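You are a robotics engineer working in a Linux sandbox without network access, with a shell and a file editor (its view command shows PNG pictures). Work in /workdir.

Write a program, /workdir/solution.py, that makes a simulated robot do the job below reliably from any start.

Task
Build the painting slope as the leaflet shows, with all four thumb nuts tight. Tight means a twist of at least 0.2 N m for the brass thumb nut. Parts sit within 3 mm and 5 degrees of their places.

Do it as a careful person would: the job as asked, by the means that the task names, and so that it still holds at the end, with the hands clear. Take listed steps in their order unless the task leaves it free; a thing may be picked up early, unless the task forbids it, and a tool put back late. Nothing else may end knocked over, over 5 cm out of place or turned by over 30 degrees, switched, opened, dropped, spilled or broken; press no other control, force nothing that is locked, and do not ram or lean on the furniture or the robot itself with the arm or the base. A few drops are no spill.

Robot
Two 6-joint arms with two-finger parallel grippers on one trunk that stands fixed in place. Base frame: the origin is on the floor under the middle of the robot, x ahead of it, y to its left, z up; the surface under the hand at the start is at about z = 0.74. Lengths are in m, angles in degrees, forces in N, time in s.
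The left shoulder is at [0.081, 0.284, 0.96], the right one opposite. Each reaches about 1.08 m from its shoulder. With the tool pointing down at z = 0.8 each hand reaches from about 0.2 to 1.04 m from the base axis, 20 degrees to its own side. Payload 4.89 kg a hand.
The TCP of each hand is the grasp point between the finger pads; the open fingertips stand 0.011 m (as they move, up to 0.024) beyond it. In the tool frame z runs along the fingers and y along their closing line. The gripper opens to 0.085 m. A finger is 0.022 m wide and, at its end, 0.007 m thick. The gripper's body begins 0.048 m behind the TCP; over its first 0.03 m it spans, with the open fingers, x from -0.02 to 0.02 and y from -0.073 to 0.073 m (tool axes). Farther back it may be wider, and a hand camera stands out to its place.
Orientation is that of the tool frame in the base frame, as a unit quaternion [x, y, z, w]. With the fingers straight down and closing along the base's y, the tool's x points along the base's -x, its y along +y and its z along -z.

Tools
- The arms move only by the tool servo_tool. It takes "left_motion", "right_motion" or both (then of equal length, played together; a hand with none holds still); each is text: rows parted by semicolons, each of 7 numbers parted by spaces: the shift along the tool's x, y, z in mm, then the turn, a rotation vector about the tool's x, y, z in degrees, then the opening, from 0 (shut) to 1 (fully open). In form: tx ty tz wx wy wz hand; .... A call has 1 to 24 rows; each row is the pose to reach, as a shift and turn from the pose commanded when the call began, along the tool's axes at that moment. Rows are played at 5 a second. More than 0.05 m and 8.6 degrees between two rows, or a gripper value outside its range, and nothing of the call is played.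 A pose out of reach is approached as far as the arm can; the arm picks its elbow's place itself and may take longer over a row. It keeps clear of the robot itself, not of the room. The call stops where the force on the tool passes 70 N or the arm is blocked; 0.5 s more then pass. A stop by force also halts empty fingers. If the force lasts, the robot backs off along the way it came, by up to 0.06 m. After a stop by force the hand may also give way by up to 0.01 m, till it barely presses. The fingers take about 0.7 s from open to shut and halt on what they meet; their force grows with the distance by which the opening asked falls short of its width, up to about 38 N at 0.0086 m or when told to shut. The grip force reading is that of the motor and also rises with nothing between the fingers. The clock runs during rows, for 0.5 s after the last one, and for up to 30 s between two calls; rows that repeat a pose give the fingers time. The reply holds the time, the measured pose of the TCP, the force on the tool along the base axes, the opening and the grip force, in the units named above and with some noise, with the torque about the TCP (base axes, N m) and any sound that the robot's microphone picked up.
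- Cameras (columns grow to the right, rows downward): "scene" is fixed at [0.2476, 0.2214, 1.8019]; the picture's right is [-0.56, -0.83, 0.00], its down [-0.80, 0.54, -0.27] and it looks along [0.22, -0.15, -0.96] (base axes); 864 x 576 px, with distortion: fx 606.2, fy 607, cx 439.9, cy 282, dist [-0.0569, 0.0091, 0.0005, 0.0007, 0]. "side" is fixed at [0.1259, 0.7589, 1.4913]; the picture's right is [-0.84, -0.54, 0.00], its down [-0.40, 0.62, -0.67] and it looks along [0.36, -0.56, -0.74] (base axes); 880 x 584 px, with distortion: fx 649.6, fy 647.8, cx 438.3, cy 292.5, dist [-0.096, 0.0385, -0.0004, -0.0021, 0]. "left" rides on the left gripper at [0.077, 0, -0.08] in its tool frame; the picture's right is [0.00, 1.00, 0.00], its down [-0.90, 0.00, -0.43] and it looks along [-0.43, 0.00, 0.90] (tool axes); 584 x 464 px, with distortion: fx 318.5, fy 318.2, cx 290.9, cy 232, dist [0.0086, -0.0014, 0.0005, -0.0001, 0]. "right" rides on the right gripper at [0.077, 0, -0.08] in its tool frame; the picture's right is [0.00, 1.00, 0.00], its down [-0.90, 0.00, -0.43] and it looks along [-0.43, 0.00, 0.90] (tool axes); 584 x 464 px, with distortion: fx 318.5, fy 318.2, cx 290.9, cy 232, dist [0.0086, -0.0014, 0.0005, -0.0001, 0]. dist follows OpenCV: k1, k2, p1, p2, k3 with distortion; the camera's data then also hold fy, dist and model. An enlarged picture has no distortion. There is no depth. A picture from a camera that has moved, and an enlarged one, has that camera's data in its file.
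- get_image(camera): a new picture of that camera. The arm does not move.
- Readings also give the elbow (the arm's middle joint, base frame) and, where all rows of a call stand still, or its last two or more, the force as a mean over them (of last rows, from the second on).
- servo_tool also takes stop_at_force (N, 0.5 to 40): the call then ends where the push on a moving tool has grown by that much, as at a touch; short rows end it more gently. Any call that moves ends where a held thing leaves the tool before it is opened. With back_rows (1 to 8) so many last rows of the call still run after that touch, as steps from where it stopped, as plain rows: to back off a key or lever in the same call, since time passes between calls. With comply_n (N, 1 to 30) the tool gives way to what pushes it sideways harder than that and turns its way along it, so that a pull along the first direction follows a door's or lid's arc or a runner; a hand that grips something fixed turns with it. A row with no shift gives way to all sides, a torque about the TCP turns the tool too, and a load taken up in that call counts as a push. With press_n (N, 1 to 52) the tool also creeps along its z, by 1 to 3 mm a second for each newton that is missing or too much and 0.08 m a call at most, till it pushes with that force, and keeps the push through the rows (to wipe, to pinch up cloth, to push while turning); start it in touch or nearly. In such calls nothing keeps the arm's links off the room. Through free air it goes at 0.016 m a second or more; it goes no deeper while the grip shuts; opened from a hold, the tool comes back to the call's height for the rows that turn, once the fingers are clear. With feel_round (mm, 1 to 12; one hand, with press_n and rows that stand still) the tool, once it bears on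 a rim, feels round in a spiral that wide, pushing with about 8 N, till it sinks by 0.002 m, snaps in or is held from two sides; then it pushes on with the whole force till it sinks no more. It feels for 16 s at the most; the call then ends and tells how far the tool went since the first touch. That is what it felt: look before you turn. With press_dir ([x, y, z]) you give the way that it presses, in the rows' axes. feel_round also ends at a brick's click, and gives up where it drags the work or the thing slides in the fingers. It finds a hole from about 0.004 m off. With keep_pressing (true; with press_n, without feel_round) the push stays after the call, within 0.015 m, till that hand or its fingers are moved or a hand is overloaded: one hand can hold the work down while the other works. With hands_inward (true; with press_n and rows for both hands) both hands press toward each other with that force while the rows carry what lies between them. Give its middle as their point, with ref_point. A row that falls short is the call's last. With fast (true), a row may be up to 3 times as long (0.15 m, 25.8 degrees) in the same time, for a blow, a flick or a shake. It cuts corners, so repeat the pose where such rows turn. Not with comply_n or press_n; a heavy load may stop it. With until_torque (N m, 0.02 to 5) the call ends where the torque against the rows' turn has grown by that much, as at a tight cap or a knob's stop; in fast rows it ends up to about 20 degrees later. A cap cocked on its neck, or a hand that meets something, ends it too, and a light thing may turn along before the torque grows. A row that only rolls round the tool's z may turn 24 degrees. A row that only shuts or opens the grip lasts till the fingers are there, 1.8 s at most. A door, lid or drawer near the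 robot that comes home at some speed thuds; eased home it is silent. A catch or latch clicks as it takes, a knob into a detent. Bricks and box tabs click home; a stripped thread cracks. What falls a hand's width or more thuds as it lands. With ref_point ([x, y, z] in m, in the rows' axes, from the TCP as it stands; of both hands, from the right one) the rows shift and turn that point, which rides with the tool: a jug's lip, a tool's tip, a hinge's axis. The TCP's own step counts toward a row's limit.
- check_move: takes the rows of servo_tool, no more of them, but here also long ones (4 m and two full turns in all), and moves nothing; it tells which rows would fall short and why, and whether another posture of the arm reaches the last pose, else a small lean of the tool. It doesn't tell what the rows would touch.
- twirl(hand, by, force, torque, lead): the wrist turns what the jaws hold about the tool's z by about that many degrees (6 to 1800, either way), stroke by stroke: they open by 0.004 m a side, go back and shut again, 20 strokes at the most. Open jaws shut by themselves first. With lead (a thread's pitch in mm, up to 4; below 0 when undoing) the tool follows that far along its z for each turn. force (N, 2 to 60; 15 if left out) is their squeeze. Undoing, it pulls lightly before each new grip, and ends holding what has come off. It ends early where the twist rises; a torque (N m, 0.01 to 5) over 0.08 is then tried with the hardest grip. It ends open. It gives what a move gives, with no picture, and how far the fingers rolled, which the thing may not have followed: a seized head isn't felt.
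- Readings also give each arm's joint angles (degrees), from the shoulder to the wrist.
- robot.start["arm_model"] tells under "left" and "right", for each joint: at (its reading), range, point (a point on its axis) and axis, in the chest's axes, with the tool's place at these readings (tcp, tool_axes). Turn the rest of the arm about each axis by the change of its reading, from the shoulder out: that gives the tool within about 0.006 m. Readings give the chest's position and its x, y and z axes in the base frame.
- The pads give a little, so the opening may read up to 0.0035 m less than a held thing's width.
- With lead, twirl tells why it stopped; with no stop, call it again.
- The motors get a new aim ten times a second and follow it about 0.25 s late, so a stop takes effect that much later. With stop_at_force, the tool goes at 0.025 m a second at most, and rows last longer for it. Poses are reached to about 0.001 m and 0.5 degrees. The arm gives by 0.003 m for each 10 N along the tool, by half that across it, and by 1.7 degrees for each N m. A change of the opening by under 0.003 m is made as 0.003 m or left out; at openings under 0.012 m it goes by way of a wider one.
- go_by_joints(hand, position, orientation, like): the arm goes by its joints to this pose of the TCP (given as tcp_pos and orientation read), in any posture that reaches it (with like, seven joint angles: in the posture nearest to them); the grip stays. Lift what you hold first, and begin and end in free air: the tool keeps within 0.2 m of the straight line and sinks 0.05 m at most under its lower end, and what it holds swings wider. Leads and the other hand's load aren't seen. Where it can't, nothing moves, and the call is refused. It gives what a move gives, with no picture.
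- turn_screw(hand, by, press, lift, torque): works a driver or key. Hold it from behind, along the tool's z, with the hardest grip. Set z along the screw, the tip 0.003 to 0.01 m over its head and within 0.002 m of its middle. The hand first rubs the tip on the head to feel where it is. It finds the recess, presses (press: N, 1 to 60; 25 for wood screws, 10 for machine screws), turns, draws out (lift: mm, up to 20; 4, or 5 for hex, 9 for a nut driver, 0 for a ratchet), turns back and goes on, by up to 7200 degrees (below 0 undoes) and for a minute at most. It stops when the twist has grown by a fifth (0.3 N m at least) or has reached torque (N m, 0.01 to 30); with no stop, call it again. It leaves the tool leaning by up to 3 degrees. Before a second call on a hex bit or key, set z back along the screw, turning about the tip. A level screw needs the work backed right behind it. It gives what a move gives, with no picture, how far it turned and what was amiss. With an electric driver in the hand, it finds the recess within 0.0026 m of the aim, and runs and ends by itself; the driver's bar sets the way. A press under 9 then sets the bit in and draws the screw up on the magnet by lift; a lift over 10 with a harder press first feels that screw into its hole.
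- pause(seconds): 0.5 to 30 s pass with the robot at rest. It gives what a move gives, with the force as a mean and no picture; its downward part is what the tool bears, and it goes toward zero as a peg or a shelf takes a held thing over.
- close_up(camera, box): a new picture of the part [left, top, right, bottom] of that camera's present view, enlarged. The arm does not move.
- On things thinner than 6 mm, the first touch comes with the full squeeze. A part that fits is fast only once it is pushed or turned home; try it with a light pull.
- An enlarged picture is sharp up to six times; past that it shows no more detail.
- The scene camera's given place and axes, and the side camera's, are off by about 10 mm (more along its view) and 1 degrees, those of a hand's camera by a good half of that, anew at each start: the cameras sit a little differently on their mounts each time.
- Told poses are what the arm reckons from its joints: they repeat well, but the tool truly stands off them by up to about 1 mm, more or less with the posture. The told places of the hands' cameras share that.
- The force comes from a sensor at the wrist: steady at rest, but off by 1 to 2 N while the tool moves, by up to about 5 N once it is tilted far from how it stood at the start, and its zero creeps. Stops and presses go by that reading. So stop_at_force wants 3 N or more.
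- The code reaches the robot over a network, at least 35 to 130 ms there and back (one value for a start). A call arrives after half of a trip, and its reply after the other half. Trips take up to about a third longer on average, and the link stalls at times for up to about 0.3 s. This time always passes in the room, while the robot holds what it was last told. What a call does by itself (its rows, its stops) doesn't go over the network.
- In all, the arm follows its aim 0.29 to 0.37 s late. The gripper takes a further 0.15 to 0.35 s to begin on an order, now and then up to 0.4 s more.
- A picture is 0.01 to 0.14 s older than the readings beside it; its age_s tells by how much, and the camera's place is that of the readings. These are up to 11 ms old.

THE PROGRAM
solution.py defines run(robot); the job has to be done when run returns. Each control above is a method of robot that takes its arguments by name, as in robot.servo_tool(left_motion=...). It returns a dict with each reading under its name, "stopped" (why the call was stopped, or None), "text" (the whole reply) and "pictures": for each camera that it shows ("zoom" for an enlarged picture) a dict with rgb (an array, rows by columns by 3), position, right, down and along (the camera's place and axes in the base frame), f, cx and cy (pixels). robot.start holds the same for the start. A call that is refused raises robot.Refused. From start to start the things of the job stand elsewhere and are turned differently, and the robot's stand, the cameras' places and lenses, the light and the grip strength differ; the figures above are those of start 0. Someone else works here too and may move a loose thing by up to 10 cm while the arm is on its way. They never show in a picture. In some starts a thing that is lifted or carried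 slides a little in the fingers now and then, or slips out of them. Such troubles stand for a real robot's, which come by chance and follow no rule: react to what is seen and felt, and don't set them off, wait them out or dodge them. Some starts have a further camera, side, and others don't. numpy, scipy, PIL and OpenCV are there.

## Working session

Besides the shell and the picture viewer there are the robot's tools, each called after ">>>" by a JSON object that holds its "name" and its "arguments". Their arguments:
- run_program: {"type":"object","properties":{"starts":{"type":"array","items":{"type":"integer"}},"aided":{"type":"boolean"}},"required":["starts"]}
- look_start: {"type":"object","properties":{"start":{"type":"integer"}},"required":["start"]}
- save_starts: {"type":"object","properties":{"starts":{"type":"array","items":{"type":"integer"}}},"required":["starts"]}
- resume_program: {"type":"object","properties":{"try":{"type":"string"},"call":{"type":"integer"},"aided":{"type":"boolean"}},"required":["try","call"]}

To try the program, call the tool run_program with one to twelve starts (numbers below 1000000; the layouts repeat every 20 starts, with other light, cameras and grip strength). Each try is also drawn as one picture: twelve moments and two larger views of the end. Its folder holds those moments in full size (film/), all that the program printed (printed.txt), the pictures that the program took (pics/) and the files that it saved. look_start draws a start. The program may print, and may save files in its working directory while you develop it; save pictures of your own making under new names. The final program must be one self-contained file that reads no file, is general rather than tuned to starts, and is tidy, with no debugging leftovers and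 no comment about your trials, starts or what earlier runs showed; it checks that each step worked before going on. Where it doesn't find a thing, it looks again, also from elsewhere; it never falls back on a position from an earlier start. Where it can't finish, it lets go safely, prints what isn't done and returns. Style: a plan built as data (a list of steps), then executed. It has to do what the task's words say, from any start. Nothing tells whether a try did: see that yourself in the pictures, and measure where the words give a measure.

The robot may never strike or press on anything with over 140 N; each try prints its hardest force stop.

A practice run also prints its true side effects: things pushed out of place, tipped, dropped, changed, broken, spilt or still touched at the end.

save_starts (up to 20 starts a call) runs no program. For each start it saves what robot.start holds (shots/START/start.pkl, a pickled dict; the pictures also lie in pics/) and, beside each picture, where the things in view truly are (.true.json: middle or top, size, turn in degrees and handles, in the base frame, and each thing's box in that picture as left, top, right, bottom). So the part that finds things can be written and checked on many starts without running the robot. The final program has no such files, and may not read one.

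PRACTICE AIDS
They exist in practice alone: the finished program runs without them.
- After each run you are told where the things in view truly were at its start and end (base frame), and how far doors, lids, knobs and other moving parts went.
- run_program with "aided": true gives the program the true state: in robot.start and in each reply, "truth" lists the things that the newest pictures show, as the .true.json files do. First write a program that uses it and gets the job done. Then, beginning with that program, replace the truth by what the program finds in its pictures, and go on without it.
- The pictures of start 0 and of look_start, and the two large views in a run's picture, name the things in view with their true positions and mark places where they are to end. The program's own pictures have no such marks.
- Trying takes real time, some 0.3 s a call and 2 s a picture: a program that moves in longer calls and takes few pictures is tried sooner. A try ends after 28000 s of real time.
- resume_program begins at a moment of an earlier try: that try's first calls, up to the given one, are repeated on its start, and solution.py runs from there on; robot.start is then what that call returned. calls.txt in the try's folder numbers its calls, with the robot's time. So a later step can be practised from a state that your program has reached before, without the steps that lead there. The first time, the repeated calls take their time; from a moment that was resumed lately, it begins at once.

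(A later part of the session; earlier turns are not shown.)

```bash
cd /workdir; ls; wc -l src/*.py; cat src/f_build.py
```

```text
dev
pics
runs
shots
solution.py
src
start0
   339 src/a_geometry.py
   219 src/b_vision.py
   155 src/c_hand.py
   374 src/d_find.py
   284 src/e_plan.py
   664 src/f_build.py
  2035 total
from e_plan import *  # build: drop


# ---------------------------------------------------------------- building

@dataclass
class Grasp:
    cost: float
    hand: Hand
    hold: Hold
    opening: float = 0.0


HIGH = 110                       # above the mat, a height at which nothing can be in the way
ROUND_VIEWS = (                  # of the work: the point looked at, distance, yaw and lean
    ((0, 0), 290, -80, -15), ((0, 0), 270, -80, 15), ((-40, -110), 300, 0, 10), ((0, 0), 270, 0, 15),
    ((-30, 0), 290, 0, -10), ((-40, 110), 300, 0, 10), ((0, 0), 270, 80, 15), ((0, 0), 290, 80, -15))
SLIDES = sorted(itertools.product(range(0, 30, 5), (0, 8, -8, 18, -18, 30, -30, 45, -45)),   # down and round
                key=lambda slide: slide[0] + abs(slide[1]))
NUDGES = ((0, 0), (1.2, 0), (-1.2, 0), (0, 1), (0, -1), (2.4, 0), (-2.4, 0))     # along and across a part


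class Builder:
    def __init__(self, robot):
        self.robot = robot
        self.hands = [Hand(robot, side) for side in ("right", "left")]
        self.working = self.hands[0]
        self.scene = Scene()
        self.surveys = 0
        self.calibrated = False
        self.tried = []           # tool poses at which parts have been taken, so as to vary them

    # ------------------------------------------------------------ getting about

    def movers(self, hand, tool):
        load = [Thing(hand.load.shape, tool @ hand.load.pose)] if hand.load else []
        return [gripper(tool, hand.gap if hand.load else hand.opening * FULL_GAP), *load]

    def passable(self, hand, tool, more=()):
        movers = self.movers(hand, tool)
        return (hand.reaches(tool, -15) and self.scene.height(movers) > (45 if hand.load else HIGH)
                and self.scene.clear(movers, 15, more=more))

    def route(self, hand, target, more):
        """Up, across and down, no higher than it takes to clear everything."""
        for height in np.arange(min(hand.aim[2, 3], target[2, 3]), 1250, 15):
            start, end = (shift(z=max(height - tool[2, 3], 0)) @ tool for tool in (hand.aim, target))
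            middle = (start[:3, 3] + end[:3, 3]) / 2
            for turning_place in (None, start[:3, 3], end[:3, 3], (500, *middle[1:]), (500, 0, middle[2])):
                route = [start, end]
                if turning_place is not None:
                    route[1:1] = [pose(tool[:3, :3], turning_place) for tool in (start, end)]
                if all(self.passable(hand, tool, more) for a, b in zip(route, route[1:])
                       for tool in (a, *between(a, b, 25, 10))):
                    return route
        raise Setback(f"the {hand.side} arm has no free way")

    def travel(self, hand, target, more=()):
        """Goes to the target; with a load, or low over the table, the hand stops at a touch."""
        route = self.route(hand, target, more)
        if hand.load:
            hand.feel(*route, target)
        elif self.scene.height(self.movers(hand, target)) < HIGH or more:
            hand.fly(*route)
            hand.feel(target)
        else:
            hand.fly(*route, target)

    def park(self, hand):
        home = tool_at((350, 700 * hand.sign, 1050))
        if apart(hand.aim, home)[0] > 20:
            self.travel(hand, home)

    def use(self, hand):
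        self.working = hand
        self.park(self.other(hand))

    def other(self, hand):
        return next(other for other in self.hands if other is not hand)

    # ------------------------------------------------------------ looking

    def look_over(self, hand):
        """Pictures of the hand's half of the table, each time from somewhat other places."""
        self.use(hand)
        hand.opening = 1.0
        aside, views = (50, 10, 90)[self.surveys % 3], []
        for x, y in ((480, 330), (690, 330), (660, 60), (480, 60)):
            self.travel(hand, tool_at((x, y * hand.sign + aside, 1100), 0, 15))
            views.append(hand.look())
        return views

    def look_round(self, hand):
        """Pictures of the work from all sides."""
        self.use(hand)
        views = []
        for (x, y), away, yaw, lean in ROUND_VIEWS:
            tools = (tool_viewing(self.scene.work.pose[:3, 3] + (x - nearer, y + nearer * hand.sign / 2, 0),
                                  away + higher, yaw, lean) for nearer in (0, 40, 80) for higher in (0, 40))
            tool = next((tool for tool in tools if hand.reaches(tool) and self.passable(hand, tool)), None)
            if tool is not None:
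                self.travel(hand, tool)
                views.append(hand.look())
        return views

    def survey(self):
        """Finds out anew where everything is; the first time also how the cameras sit on the hands."""
        self.surveys += 1
        hands = self.hands[::1 if self.surveys % 2 else -1]
        overviews = {hand: self.look_over(hand) for hand in hands}
        views = sum(overviews.values(), [])
        if not self.scene.find_fixtures(Survey(views, self.surveys)):
            raise Setback("the base is not in sight")
        round_views = self.look_round(hands[1])
        if not self.calibrated:
            self.calibrate(overviews[hands[1]] + round_views)
            round_views = self.look_round(hands[0])
            self.calibrate(overviews[hands[0]] + round_views)
            self.scene.find_fixtures(Survey(views, self.surveys))
            self.calibrated = True
        work = self.scene.work
        work.pose = fit(work.shape, work.pose, round_views, (1.5, 1.5, 1.5, 0.5, 0.5, 0.5)).pose
        self.scene.take_stock(views + round_views, self.surveys)

    def calibrate(self, views):
        found = fit_mount(self.scene.work, views)
        note("calibrated", len(views), found.score, to_twist(views[0].camera.mount), to_twist(found.pose))  # build: drop
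        if found.score < 0.9 - 0.05 * min(self.surveys, 5):       # a poor camera never does better
            raise Setback("the pictures of the base do not agree")
        self.scene.work.pose = found.pose

    def look_closely(self, hand, thing):
        """Two pictures of a thing, from its left and its right."""
        self.use(hand)
        hand.opening = 1.0
        along = 0 if thing.shape is NUT else (heading(thing.pose[:3, 0]) + 90) % 180 - 90
        above = np.r_[thing.middle[:2], thing.surface[:, 2].max() + 15 - 40 * (thing.shape is CHEEK)]
        above[2] = max(above[2], TABLE + 30)
        turns = sorted((0, 180), key=lambda turn: abs((along + turn - yaw_of(hand.aim) + 180) % 360 - 180)
                       + 2 * abs((along + turn + 180) % 360 - 180))
        pairs = (-70, 70), (-120, 10), (-10, 120)
        for turn, back, sides in itertools.product((*turns, 90, -90), (30, 80, -20), pairs):
            tools = [tool_at(above, along + turn) @ shift(back, side, -130) for side in sides]
            if all(hand.reaches(tool) and self.passable(hand, tool) for tool in tools):
                views = []
                for tool in sorted(tools, key=lambda tool: apart(hand.aim, tool)[0]):
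                    self.travel(hand, tool)
                    views.append(hand.look())
                return views
        thing.doubted += 1
        raise Setback(f"the {hand.side} camera cannot get near the {thing.shape.name}")

    def inspect(self, hand, thing):
        """Makes sure which part a loose thing is and how it lies; returns the pictures."""
        views = self.look_closely(hand, thing)
        wanted = [step.shape for step in self.scene.to_do()]
        shapes = [shape for shape in family_of(thing.shape) if shape in wanted]
        found, merit = recognise(thing, shapes, views, self.scene.things(thing), self.scene.mat, fine=True)
        note("inspected", hand.side, found.shape.name, merit, found.middle, found.middle - thing.middle, angle(found.pose[:3, 2], Z))  # build: drop
        if merit < GOOD:
            thing.doubted += 1
            raise Setback(f"the {thing.shape.name} is not where it was seen")
        thing.shape, thing.pose = found.shape, found.pose
        return views

    # ------------------------------------------------------------ taking a part

    def effort(self, hand, tool):
        return (abs(yaw_of(tool)) + 0.3 * norm(tool[:2, 3] - hand.shoulder[:2]) + 2 * tilt(tool)
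                + 100 * np.clip(hand.mishaps - 1, 0, 2))

    def best_seat(self, hand, step, held, spare=5):
        """The effort and the turn with which the hand can set in a part that it holds so; else None."""
        options = []
        for turn in symmetries(step.shape):
            tool = self.scene.seat(step) @ turn @ inv(held)
            swings = (-45, 0, 45) if step.shape is NUT else (0,)
            if tilt(tool) < 35 and all(hand.reaches(shift(z=rise) @ tool @ spin(Z, swing), spare)
                                       for rise in (0, 80) for swing in swings):
                options.append((self.effort(hand, tool @ spin(Z, swings[-1])), turn))
        return min(options, key=lambda option: option[0], default=None)

    def best_grasp(self, thing, step, only=None):
        """The easiest way to take the thing without touching anything else, or None."""
        grasps, endings = [], {}
        for hold in holds(thing.shape):
            tool = thing.pose @ hold.tool
            if tilt(tool) > 50 or thing.shape is NUT and abs(tool[2, 1]) > 0.35:
                continue
            for hand in [only] if only else self.hands:
                if hand.reaches(tool, 5) and hand.reaches(shift(z=60) @ tool, 5):
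                    key = hand, hold.cost, hold.tool[0, 0] > 0 and thing.shape is CHEEK
                    if hold.final and thing.shape is step.shape and key not in endings:
                        endings[key] = self.best_seat(hand, step, inv(hold.tool))
                    ending = endings.get(key) if hold.final else None
                    repeats = sum(alike(tool, earlier, 8) for earlier in self.tried)
                    grasps.append(Grasp(hold.cost + self.effort(hand, tool) + 250 * repeats
                                        + (ending[0] if ending else DETOUR_COST), hand, hold))
        best = None
        for grasp in sorted(grasps, key=lambda grasp: grasp.cost):
            if best and best.cost < grasp.cost:
                break
            tool, width = thing.pose @ grasp.hold.tool, grasp.hold.width
            for spare, margin, penalty in ((12, 3, 0), (6, 1, 150)):
                movers = [gripper(tool, width),
                          *(gripper(tool @ shift(z=-back), width + spare) for back in (0, 15, 35))]
                if self.scene.height(movers) > margin / 4 and self.scene.clear(movers, margin, thing):
                    cost = grasp.cost + penalty + 300 * self.scene.cluttered(movers[1], margin)
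                    if not best or cost < best.cost:
                        best = Grasp(cost, grasp.hand, grasp.hold, width + spare)
        return best

    def choose(self, step):
        """The loose thing to take next and a grasp, if there is one: first what is in the way or on top."""
        scene, options = self.scene, []
        for thing in scene.loose:
            in_the_way = scene.in_the_way(thing, step)
            may_do = thing.shape is step.shape or thing.shape in family_of(step.shape) and not thing.doubted
            if (in_the_way or may_do) and not (thing.shape is NUT and scene.seat_of(thing)):
                grasp = self.best_grasp(thing, step)
                options.append(((not in_the_way, thing.shape is not step.shape, thing.doubted, not grasp,
                                 scene.buried(thing), not scene.aloft(thing), grasp and grasp.cost), thing, grasp))
        if not options:
            raise Setback(f"no {step.shape.name} is in sight")
        return min(options, key=lambda option: option[0])[1:]

    def fingertips_on(self, thing, move):
        """A hand and its tool pose with the shut fingertips on the thing, free to make the move; else None."""
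        along = heading(thing.pose[:3, 0])
        for place, turn in itertools.product((0, 45, -45, 80, -80), range(0, 360, 90)):
            section = thing.surface[abs(thing.shape.surface[:, 0] - place) < 13]
            if len(section):
                start = tool_at((*section.mean(axis=0)[:2], section[:, 2].max() + fingertip(0)), along + turn)
                tools = [start, *between(start, shift(*move) @ start, 15, 9)]
                hands = [hand for hand in self.hands if all(hand.reaches(tool, 5) for tool in tools)]
                if hands and abs(yaw_of(start)) <= 90 and self.scene.clear([gripper(t, 0) for t in tools], 1, thing):
                    return min(hands, key=lambda hand: self.effort(hand, start)), start

    def drag_free(self, thing, step):
        """Drags a part that is hemmed in under the fingertips, till the fingers have room round it."""
        scene = self.scene
        least = np.minimum(scene.rooms([thing], thing), 2) - 1
        for length, turn in itertools.product((25, 45, 75, 110), (90, -90, 0, 180, 45, -45, 135, -135)):
            move = length * spin(Z, heading(thing.pose[:3, 0]) + turn)[:3, 0]
            moved = [Thing(thing.shape, shift(*part) @ thing.pose) for part in np.linspace(0, move, 2 + length // 8)]
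            touch = (scene.rooms(moved, thing) > least).all() and self.fingertips_on(thing, move)
            if touch and not scene.cluttered(moved[-1], 5):
                (hand, start), thing.pose = touch, moved[-1].pose
                found_room, thing.pose = self.best_grasp(thing, step), moved[0].pose
                if found_room:
                    self.use(hand)
                    hand.opening = 0.0
                    self.travel(hand, shift(z=6) @ start)
                    hand.go(shift(z=-8) @ start, stop_at_force=3)
                    hand.go(shift(*move) @ hand.aim, step=5, press_n=4)
                    hand.fly(shift(z=60) @ hand.aim)
                    thing.pose = shift(*move - 1.5 * unit(move)) @ thing.pose
                    return
        thing.doubted += 1
        raise Setback(f"the fingers have no room round the {thing.shape.name}")

    def take(self, grasp, thing, views, more=()):
        """Closes the fingers on the thing after a last look from just above it."""
        hand, hold = grasp.hand, grasp.hold
        hand.opening = grasp.opening / FULL_GAP
        self.travel(hand, thing.pose @ hold.tool @ shift(z=-35 - 25 * bool(more)), more)
        view, blockers = hand.look(), [*self.scene.things(thing), *more]
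        spread = (1, 1, 1, 4, 4, 1) if thing.shape is NUT else (1, 1, 1, 1, 0.5, 0.5) if views else (2, 2, 2, 2, 1, 1)
        found = fit(thing.shape, thing.pose, [*views, view], spread, blockers)
        last = fit(thing.shape, found.pose, [view], (0.5, 0.5, 0.5, 0.5, 0.3, 0.3), blockers)
< truncated lines 286-399 >
...pe in (CHEEK, TIE, LEDGE) and self.hand_over(hand, step):
                    hand = self.other(hand)
                    if self.best_seat(hand, step, hand.load.pose):
                        return hand
            self.lay_down(hand)
        raise Setback(f"no {step.shape.name} could be taken the right way")

    # ------------------------------------------------------------ changing the hold

    def hand_over(self, giver, step):
        """Passes a long part that was taken from its side to the other hand, which takes its top."""
        taker, given, options = self.other(giver), inv(giver.load.pose), []
        for hold in holds(step.shape):
            room = abs(hold.tool[0, 3] - given[0, 3])
            ending = (hold.final and room > 47 and 55 < angle(hold.tool[:3, 2], given[:3, 2]) < 115
                      and self.best_seat(taker, step, inv(hold.tool)))
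            for turn, height in itertools.product(range(0, 360, 20), (840, 880, 920)) if ending else ():
                upright = inv(frame(X, -(hold.tool[:3, 2] + given[:3, 2]) * (0, 1, 1)))
                part = shift(*self.scene.mat.pose[:2, 3] - (50, 0), height) @ spin(Z, turn) @ upright
                tools = {giver: part @ given, taker: part @ hold.tool}
                facing = all(tool[1, 2] * hand.sign < -0.4 for hand, tool in tools.items())
                if (facing and all(hand.reaches(tool @ shift(z=-back), 10) for hand, tool in tools.items()
                                   for back in (0, 80))
                        and self.passable(giver, tools[giver]) and self.scene.clear([gripper(tools[taker], 40)], 15)):
                    options.append((hold.cost + ending[0] + sum(abs(yaw_of(tool)) for tool in tools.values())
                                    + height + 10 * max(75 - room, 0), tools[giver], hold))
        if not options:
            return False
        _, tool, hold = min(options, key=lambda option: option[0])
        self.travel(giver, tool)
        self.check_load(giver)
        fingers, part = self.movers(giver, giver.pose)
        self.take(Grasp(0, taker, hold, hold.width + 14), part, [], [fingers, part])
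        giver.grip(giver.gap + 16)
        giver.load = None
        giver.fly(giver.aim @ shift(z=-80))
        self.park(giver)
        self.check_load(taker)
        return True

    def lay_down(self, hand, rise=25):
        """Lowers the load from that height on a free place of the mat, as nearly upright as the hold allows."""
        shape, scene = hand.load.shape, self.scene
        held = max((hand.load.pose @ turn for turn in symmetries(shape)), key=lambda held: -held[2, 2])
        if shape is NUT:
            held = held @ spin(Z, heading(inv(held)[:3, 2]) + 90)
        back = -inv(held)[:3, 2]
        roll = np.degrees(np.arctan2(back[1], back[2]))
        options = []
        for swing, turn in itertools.product((50, 35), range(0, 360, 45)):
            lying = spin(Z, turn) @ spin(X, np.sign(roll) * max(abs(roll) - swing, 0))
            underside = Thing(shape, lying).surface[:, 2].min()
            low = min(underside, gripper(lying @ inv(held), hand.gap + 8).surface[:, 2].min())
            for x, y in itertools.product(range(-150, 151, 15), range(-360, 361, 15)):
                part = shift(*apply(scene.mat.pose, (x, y, 0))[:2], TABLE + 10.5 - low) @ lying
                tool = part @ inv(held)
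                cost = abs(yaw_of(tool)) + norm(part[:2, 3] - (500, 50)) / 2 + 40 * (underside - low) - 2 * swing
                options.append((cost, part, tool))
        options.sort(key=lambda option: option[0])
        for margin, (_, part, tool) in itertools.product((25, 12), options):
            movers = Thing(shape, part), gripper(tool, hand.gap + 12)
            if (hand.reaches(tool, 10) and (ground(scene.mat, movers[0].surface, -12) > TABLE).all()
                    and scene.clear(movers[:1], margin) and scene.clear(movers[1:], margin / 2)
                    and not any(scene.cluttered(mover, 10) for mover in movers)):
                self.travel(hand, shift(z=rise) @ tool)
                if hand.go(tool, stop_at_force=4):
                    hand.fly(shift(z=1.5) @ hand.aim)
                self.release(hand)
                scene.loose.append(Thing(shape, shift(z=TABLE + 9 - movers[0].surface[:, 2].min()) @ part))
                note("laid", scene.loose[-1].middle, roll, tilt(tool))  # build: drop
                return
        raise Setback(f"there is no free place for the {shape.name}")

    # ------------------------------------------------------------ setting in

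    def line_up(self, hand, seat, height, spread):
        """Measures load and work in one picture; returns the twist from above the seat to the load."""
        view, work = self.check_load(hand), self.scene.work
        carried = Thing(hand.load.shape, hand.pose @ hand.load.pose)
        found = fit(work.shape, work.pose, [view], spread, [carried, *self.scene.things(work)])
        note("work", found.score, found.marks, to_twist(inv(work.pose) @ found.pose))  # build: drop
        if found.score < 0.45:
            raise Setback("the base is no longer where it was seen")
        work.pose = found.pose
        off = to_twist(inv(work.pose @ seat @ shift(z=height)) @ carried.pose)
        note("off", off)  # build: drop
        return off

    def lower(self, hand, step, path):
        """Lowers the load, feeling a cheek or nut in if it bears on a rim; returns whether it went in."""
        def misfit_now():
            if hand.gap < 4:
                raise Setback(f"the {step.shape.name} has slipped out")
            note("down", self.scene.misfit(step, hand.pose @ hand.load.pose), hand.force)  # build: drop
            return self.scene.misfit(step, hand.pose @ hand.load.pose)

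        hand.go(*path, step=5, stop_at_force=7 if step.shape is NUT else 8)
        if step.shape in (CHEEK, NUT) and step.guided < misfit_now()[2] < step.entry + 4:
            down = inv(hand.aim)[:3, :3] @ -self.scene.seat(step)[:3, 2]
            hand.play([hand.aim] * 2, press_n=9, feel_round=3, press_dir=down.round(4).tolist())
        if step.shape is not NUT:
            self.measure_load(hand, hand.look())       # if only one end went in, it has swung in the fingers
        off = misfit_now()
        return off[2] < step.guided and higher_end(off) < step.guided + 1.2 and abs(off[4]) < 3

    def set_in(self, hand, step):
        """Lines the load up over its seat and lowers it, a little aside each time that it does not go in."""
        def tool(height, nudge=(0, 0)):
            target = self.scene.work.pose @ seat @ shift(*nudge, height) @ inv(hand.load.pose)
            if tilt(target) > 40:
                raise Setback(f"the {step.shape.name} has swung round in the fingers")
            return target

        seat, hover = step.seat @ self.best_seat(hand, step, hand.load.pose)[1], step.entry + 5
        self.travel(hand, tool(hover + 20))
        self.line_up(hand, seat, hover + 20, (3, 3, 1.5, 0.3, 0.3, 0.7))
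        for nudge in NUDGES:
            for again in range(3):
                hand.feel(*[tool(hover + 4) @ spin(X + Y + Z, 1)] * bool(again), tool(hover))
                off = self.line_up(hand, seat, hover, (1, 1, 0.5, 0.1, 0.1, 0.3))
                if norm(off[:2]) < 0.8 and (step.shape is NUT or abs(off[5]) < 0.25) and norm(off[3:5]) < 2:
                    break
            if self.lower(hand, step, [tool(hover - 2, nudge), tool(step.lowest, nudge)]):
                return
            hand.fly(*self.way_off(hand, step))
        raise Setback(f"the {step.shape.name} does not go in")

    def tighten(self, hand, step):
        """Turns the nut down its stud till the twist has risen; returns whether it did."""
        held = inv(next(final_holds(NUT)).tool)
        for torque in NUT_TORQUES:
            off = self.scene.misfit(step, hand.pose @ held)
            if not hand.load or norm(off[:2]) > 3 or off[3] > 4:
                ending = self.best_seat(hand, step, held, -10)
                if not ending:
                    raise Setback(f"the {hand.side} hand does not reach the nut")
                tool = self.scene.seat(step) @ ending[1] @ shift(z=2.5) @ inv(held)
                hand.grip(38)
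                hand.load = None
                if apart(hand.aim, tool)[0] > 20:
                    self.travel(hand, tool @ shift(z=-30))
                    hand.feel(tool)
                else:
                    hand.fly(tool)
            reason = hand.twirl(torque)
            note("twirl", reason, to_twist(inv(self.scene.seat(step)) @ hand.pose @ DOWN), hand.gap)  # build: drop
            tight = "rose to the torque" in reason or any(
                float(twist) >= min(NUT_TORQUES) for twist in re.findall(r"about ([\d.]+) N m", reason))
            if tight:
                break
        self.release(hand)
        return tight

    def measure_seated(self, hand, step):
        """The part at the step's seat as it truly stands, now among the loose ones; None if it is not there."""
        scene, work = self.scene, self.scene.work
        expected = Thing(step.shape, scene.seat(step))
        views = self.look_closely(hand, expected)
        others = [thing for thing in scene.loose if not scene.at_seat(step, thing)]
        work.pose = fit(work.shape, work.pose, views, (2, 2, 1, 0.3, 0.3, 0.7), [expected, *others]).pose
        found = scene.fit_seated(step, views)
        note("seated", found.score, found.marks, scene.misfit(step, found.pose))  # build: drop
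        part = Thing(step.shape, found.pose)
        scene.loose = others + [part] * bool(found.score > 0.55)
        return part if part in scene.loose else None

    def press_home(self, hand, step, part):
        """Pushes a part that hangs on its pegs, studs or slots down with the shut fingertips."""
        lean = self.scene.misfit(step, part.pose)[4]
        place = NOTCH_X if step.shape is CHEEK else -50 * np.sign(lean) * (abs(lean) > 0.5)
        top = cheek_height(place) + 8 if step.shape is CHEEK else step.shape.corners[:, 2].max()
        spot = self.scene.seat(step) @ shift(place, 0, top + fingertip(0) - 1)
        tool = min((spot @ spin(Z, flip) @ DOWN for flip in (0, 180)), key=lambda tool: abs(yaw_of(tool)))
        hand.opening = 0.0
        self.travel(hand, tool @ shift(z=-step.entry - 15))
        hand.go(tool, step=5, stop_at_force=12)
        hand.fly(hand.aim @ shift(z=-30))

    def finish(self, hand, step):
        """Makes the part at the step's seat fast and checks it there."""
        if step.shape is NUT:
            if not self.tighten(hand, step):
                raise Setback("the nut does not get tight")
        elif hand.load:
            self.release(hand)
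        part = self.measure_seated(hand, step)
        if part and step.shape is not NUT and self.scene.at_seat(step, part) and not self.scene.is_home(step, part):
            self.press_home(hand, step, part)
            part = self.measure_seated(hand, step)
        if not part:
            raise Setback("the part is not seen in its place")
        if self.scene.is_home(step, part):
            self.scene.loose.remove(part)
            self.scene.set_done([*self.scene.done, step])

    def do(self, step):
        """Does a step; a part that is at its seat already is only taken off again if it will not go home."""
        if any(self.scene.at_seat(step, thing) for thing in self.scene.loose):
            held = inv(next(final_holds(step.shape)).tool)
            hand = min(self.hands, key=lambda hand: (self.best_seat(hand, step, held) or [np.inf])[0])
            self.use(hand)
            self.finish(hand, step)
        if step not in self.scene.done and not any(
                step.shape is NUT and self.scene.at_seat(step, thing) for thing in self.scene.loose):
            hand = self.fetch(step)
            self.set_in(hand, step)
            self.finish(hand, step)
        if step not in self.scene.done:
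            raise Setback("the part is not right in its place")
        for hand in self.hands:
            hand.mishaps = 0

    # ------------------------------------------------------------ setbacks

    def free_hands(self):
        """Lays down what a hand still holds and lifts both hands clear."""
        for hand in self.hands:
            hand.rest()
            if hand.gap < 4 or self.other(hand).load:
                hand.load = None
        for hand in sorted(self.hands, key=lambda hand: bool(hand.load)):
            if hand.load:
                hand.go(shift(z=30) @ hand.aim, stop_at_force=6)
                self.use(hand)
                rise = 25 if self.measure_load(hand, hand.look()) else 150     # it may hang far down
                if hand.gap > 4:
                    hand.feel(shift(z=rise - 20) @ hand.aim)
                    self.lay_down(hand, rise)
            if hand.load or hand.pose[2, 3] < 950:
                self.release(hand, 60)
            hand.unwind()

    def leave(self):
        """Lets go of everything, on whatever is below if need be, and takes both hands away."""
        with contextlib.suppress(Setback, self.robot.Refused):
            self.free_hands()
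        for hand in self.hands:
            with contextlib.suppress(Setback, self.robot.Refused):
                if hand.load:
                    hand.go(shift(z=TABLE - hand.aim[2, 3]) @ hand.aim, stop_at_force=4)
                    self.release(hand, 80)
                self.park(hand)


MOST_SETBACKS = 9                # in a row
MOST_TURNS = 120                 # of steps and surveys in all


def build(builder):
    """Does the steps in their order; it surveys the table first, after each setback, and at the end."""
    setbacks, surveyed = 0, False
    surveyed = builder.calibrated and not builder.lost  # build: drop
    for _ in range(MOST_TURNS):
        steps = builder.scene.to_do()
        if surveyed and not steps or setbacks > MOST_SETBACKS:
            break
        checkpoint(builder, steps, not surveyed)  # build: drop
        try:
            if surveyed:
                builder.do(steps[0])
                print(f"{steps[0].name}: in place")
                setbacks, surveyed = 0, len(steps) > 1
            else:
                builder.free_hands()
                builder.survey()
                if not builder.scene.complete:       # a part that has been overlooked may lie in the way
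                    builder.survey()
                surveyed = True
        except (Setback, builder.robot.Refused) as setback:
            print(f"{steps[0].name if steps else 'last check'}: {setback}")
            builder.working.mishaps += 1
            setbacks, surveyed = setbacks + 1, False


def run(robot):
    builder = Builder(robot)
    build(builder)
    builder.leave()
    undone = [step.name for step in builder.scene.to_do()]
    print("Not done: " + ", ".join(undone) if undone else "The painting slope is built.")
def checkpoint(*a): pass  # build: drop
```

```bash
cd /workdir; sed -n 280,402p src/f_build.py; cat /tmp/t_r.py; cat dev/stub.py
```

```text
            hand.fly(hand.aim @ shift(z=-1.5))
        hand.grip(0)
        held = squared(thing.shape, inv(hand.pose) @ thing.pose, hand.gap)
        note("gap", hand.gap, hold.width, hand.force)  # build: drop
        if held is None:
            raise Setback(f"the fingers missed the {thing.shape.name}")
        hand.load = Thing(thing.shape, held)

    def pick_up(self, grasp, thing, views):
        """Takes the thing and lifts it a little; puts it back if it sticks or slides in the fingers."""
        hand = grasp.hand
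        self.take(grasp, thing, views)
        self.scene.loose.remove(thing)
        gripped, held, step = hand.aim, hand.load.pose, self.scene.seat_of(thing)
        path = self.way_off(hand, step) if step else self.way_out(hand)
        if (hand.go(*path, stop_at_force=4.5) or not self.measure_load(hand, hand.look())
                or apart(held, hand.load.pose)[0] > 8):
            if hand.gap > 4:
                hand.go(gripped, stop_at_force=6)
            self.release(hand)
            raise Setback(f"the {thing.shape.name} did not come up")

    def way_out(self, hand):
        """Tool poses that lift the load a little; one that lies partly under something is drawn out first."""
        def rooms(move):
            return np.concatenate([self.scene.rooms([mover]) for mover in self.movers(hand, shift(*move) @ hand.aim)])

        up, least = -hand.aim[:3, 2] if tilt(hand.aim) < 20 else Z, np.minimum(rooms(0 * Z), 0) - 1.5
        for slide in (0, 20, -20, 45, -45, 80, -80, 130, -130):
            out = slide * (hand.aim @ hand.load.pose)[:3, 0] + np.sign(abs(slide)) * up
            moves = [*np.linspace(0, out, 2 + abs(slide) // 8), *np.linspace(out, out + 25 * up, 6),
                     *np.linspace(out + 25 * up, out + 25 * up + 40 * Z, 9)]
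            if hand.reaches(shift(*moves[-1]) @ hand.aim) and all((rooms(move) > least).all() for move in moves):
                note("way out", slide)  # build: drop
                return [shift(*out) @ hand.aim] * bool(slide) + [shift(*out + 25 * up) @ hand.aim]
        note("way out none")  # build: drop
        return [shift(*25 * up) @ hand.aim]

    def way_off(self, hand, step):
        """Tool poses that take the load off the step's seat: its lower end first, so that it does not jam."""
        part, up = hand.pose @ hand.load.pose, self.scene.seat(step)[:3, 2]
        along = part[:3, 0] * np.copysign(1, part[:3, 0] @ up)
        pivot = part[:3, 3] + SPAN * along
        level = shift(*pivot) @ spin(unit(np.cross(up, along)), 90 - angle(along, up)) @ shift(*-pivot) @ hand.aim
        rise = step.entry + 5 - (pivot - self.scene.seat(step)[:3, 3]) @ up
        return [level, shift(*max(rise, 0) * up) @ level]

    def measure_load(self, hand, view):
        """Finds how the part sits in the fingers now; returns whether it could.

        It counts as having slid or swung only if that fits clearly better than the hold as it was.
        """
        def measured(slide, swing, doubt=1.0):
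            guess = hand.pose @ shift(*slide * fall + 20 * Z) @ spin(Y, swing) @ shift(z=-20) @ load.pose
            found = fit(load.shape, guess, [view], doubt * np.array(spread), [self.scene.work])
            return found if found.count > 25 else Fit(guess)

        load, fall = hand.load, -hand.pose[2, :3] * (1, 0, 1)
        if hand.gap < 4:
            return False
        spread = (2, 2, 2, 4, 4, 0.5) if load.shape is NUT else (3, 1.5, 2, 1.5, 3, 1)
        best = measured(0, 0, 0.15)
        for slide in SLIDES:
            found = measured(*slide)
            best = found if found.score > best.score + 0.03 else best
            if best.score > 0.72:
                break
        note("held", best.score, best.marks, to_twist(inv(hand.pose @ load.pose) @ best.pose), hand.gap, best.count)  # build: drop
        if best.score > 0.6:
            load.pose = inv(hand.pose) @ best.pose
        return best.score > 0.6

    def check_load(self, hand):
        """Measures the load, which has to be there; returns the picture."""
        view = hand.look()
        if not self.measure_load(hand, view):
            raise Setback(f"the {hand.load.shape.name} has slipped")
        return view

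    def release(self, hand, back=30):
        hand.grip(hand.gap + 8)
        hand.load = None
        hand.go(hand.aim @ shift(z=-back), stop_at_force=6)

    def fetch(self, step):
        """Returns a hand that holds the step's part so that it can be set in."""
        for _ in range(8):
            thing, grasp = self.choose(step)
            hand = grasp.hand if grasp else self.hands[int(thing.middle[1] > 0)]
            views = self.inspect(hand, thing)
            if thing.shape is not step.shape and not self.scene.in_the_way(thing, step):
                thing.doubted += 1
                continue
            grasp = self.best_grasp(thing, step, only=hand)
            if not grasp:
                if not self.best_grasp(thing, step):
                    self.drag_free(thing, step)
                continue
            note("grasp", grasp.hand.side, grasp.cost, grasp.hold.final, grasp.opening, to_twist(grasp.hold.tool @ DOWN), yaw_of(thing.pose @ grasp.hold.tool), tilt(thing.pose @ grasp.hold.tool))  # build: drop
            self.pick_up(grasp, thing, views)
            way_is_free = not any(self.scene.in_the_way(other, step) for other in self.scene.loose)
            if thing.shape is step.shape and way_is_free:
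                if grasp.hold.final and self.best_seat(hand, step, hand.load.pose):
                    return hand
                if thing.shape in (CHEEK, TIE, LEDGE) and self.hand_over(hand, step):
                    hand = self.other(hand)
                    if self.best_seat(hand, step, hand.load.pose):
                        return hand
            self.lay_down(hand)
        raise Setback(f"no {step.shape.name} could be taken the right way")

    # ------------------------------------------------------------ changing the hold

    def hand_over(self, giver, step):
        """Passes a long part that was taken from its side to the other hand, which takes its top."""
        taker, given, options = self.other(giver), inv(giver.load.pose), []
        for hold in holds(step.shape):
            room = abs(hold.tool[0, 3] - given[0, 3])
            ending = (hold.final and room > 47 and 55 < angle(hold.tool[:3, 2], given[:3, 2]) < 115
                      and self.best_seat(taker, step, inv(hold.tool)))
            for turn, height in itertools.product(range(0, 360, 20), (840, 880, 920)) if ending else ():
                upright = inv(frame(X, -(hold.tool[:3, 2] + given[:3, 2]) * (0, 1, 1)))
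                part = shift(*self.scene.mat.pose[:2, 3] - (50, 0), height) @ spin(Z, turn) @ upright
import sys,time; sys.path[:0]=['/workdir/dev','/workdir/src']
from main import *
from f_build import *
b,lost,n=loadck('runs/035_start412/ck398.pkl')
scene=b.scene; step=scene.to_do()[0]; thing=next(t for t in scene.loose if t.shape is RAIL)
g=b.best_grasp(thing,step); hand=g.hand; tool=thing.pose@g.hold.tool
hand.aim=hand.pose=shift(z=25)@tool; hand.load=Thing(RAIL,inv(g.hold.tool)); hand.gap=24; scene.loose.remove(thing)
seat=step.seat@b.best_seat(hand,step,hand.load.pose)[1]
target=scene.work.pose@seat@shift(z=step.entry+25)@inv(hand.load.pose)
print(hand.side,hand.aim[:3,3],target[:3,3],yaw_of(target), scene.mat.pose[:3,3])
r=b.route(hand,target,())
poses=[hand.aim]
for t in (*r,target): poses+=between(poses[-1],t,40,7)
for k,p in enumerate(poses): print(k,p[:3,3].round(),round(yaw_of(p)),end=' | ')
import sys; sys.path[:0]=['/workdir/dev','/workdir/src']
from main import main
def run(robot): main(robot,setbacks=4)
```

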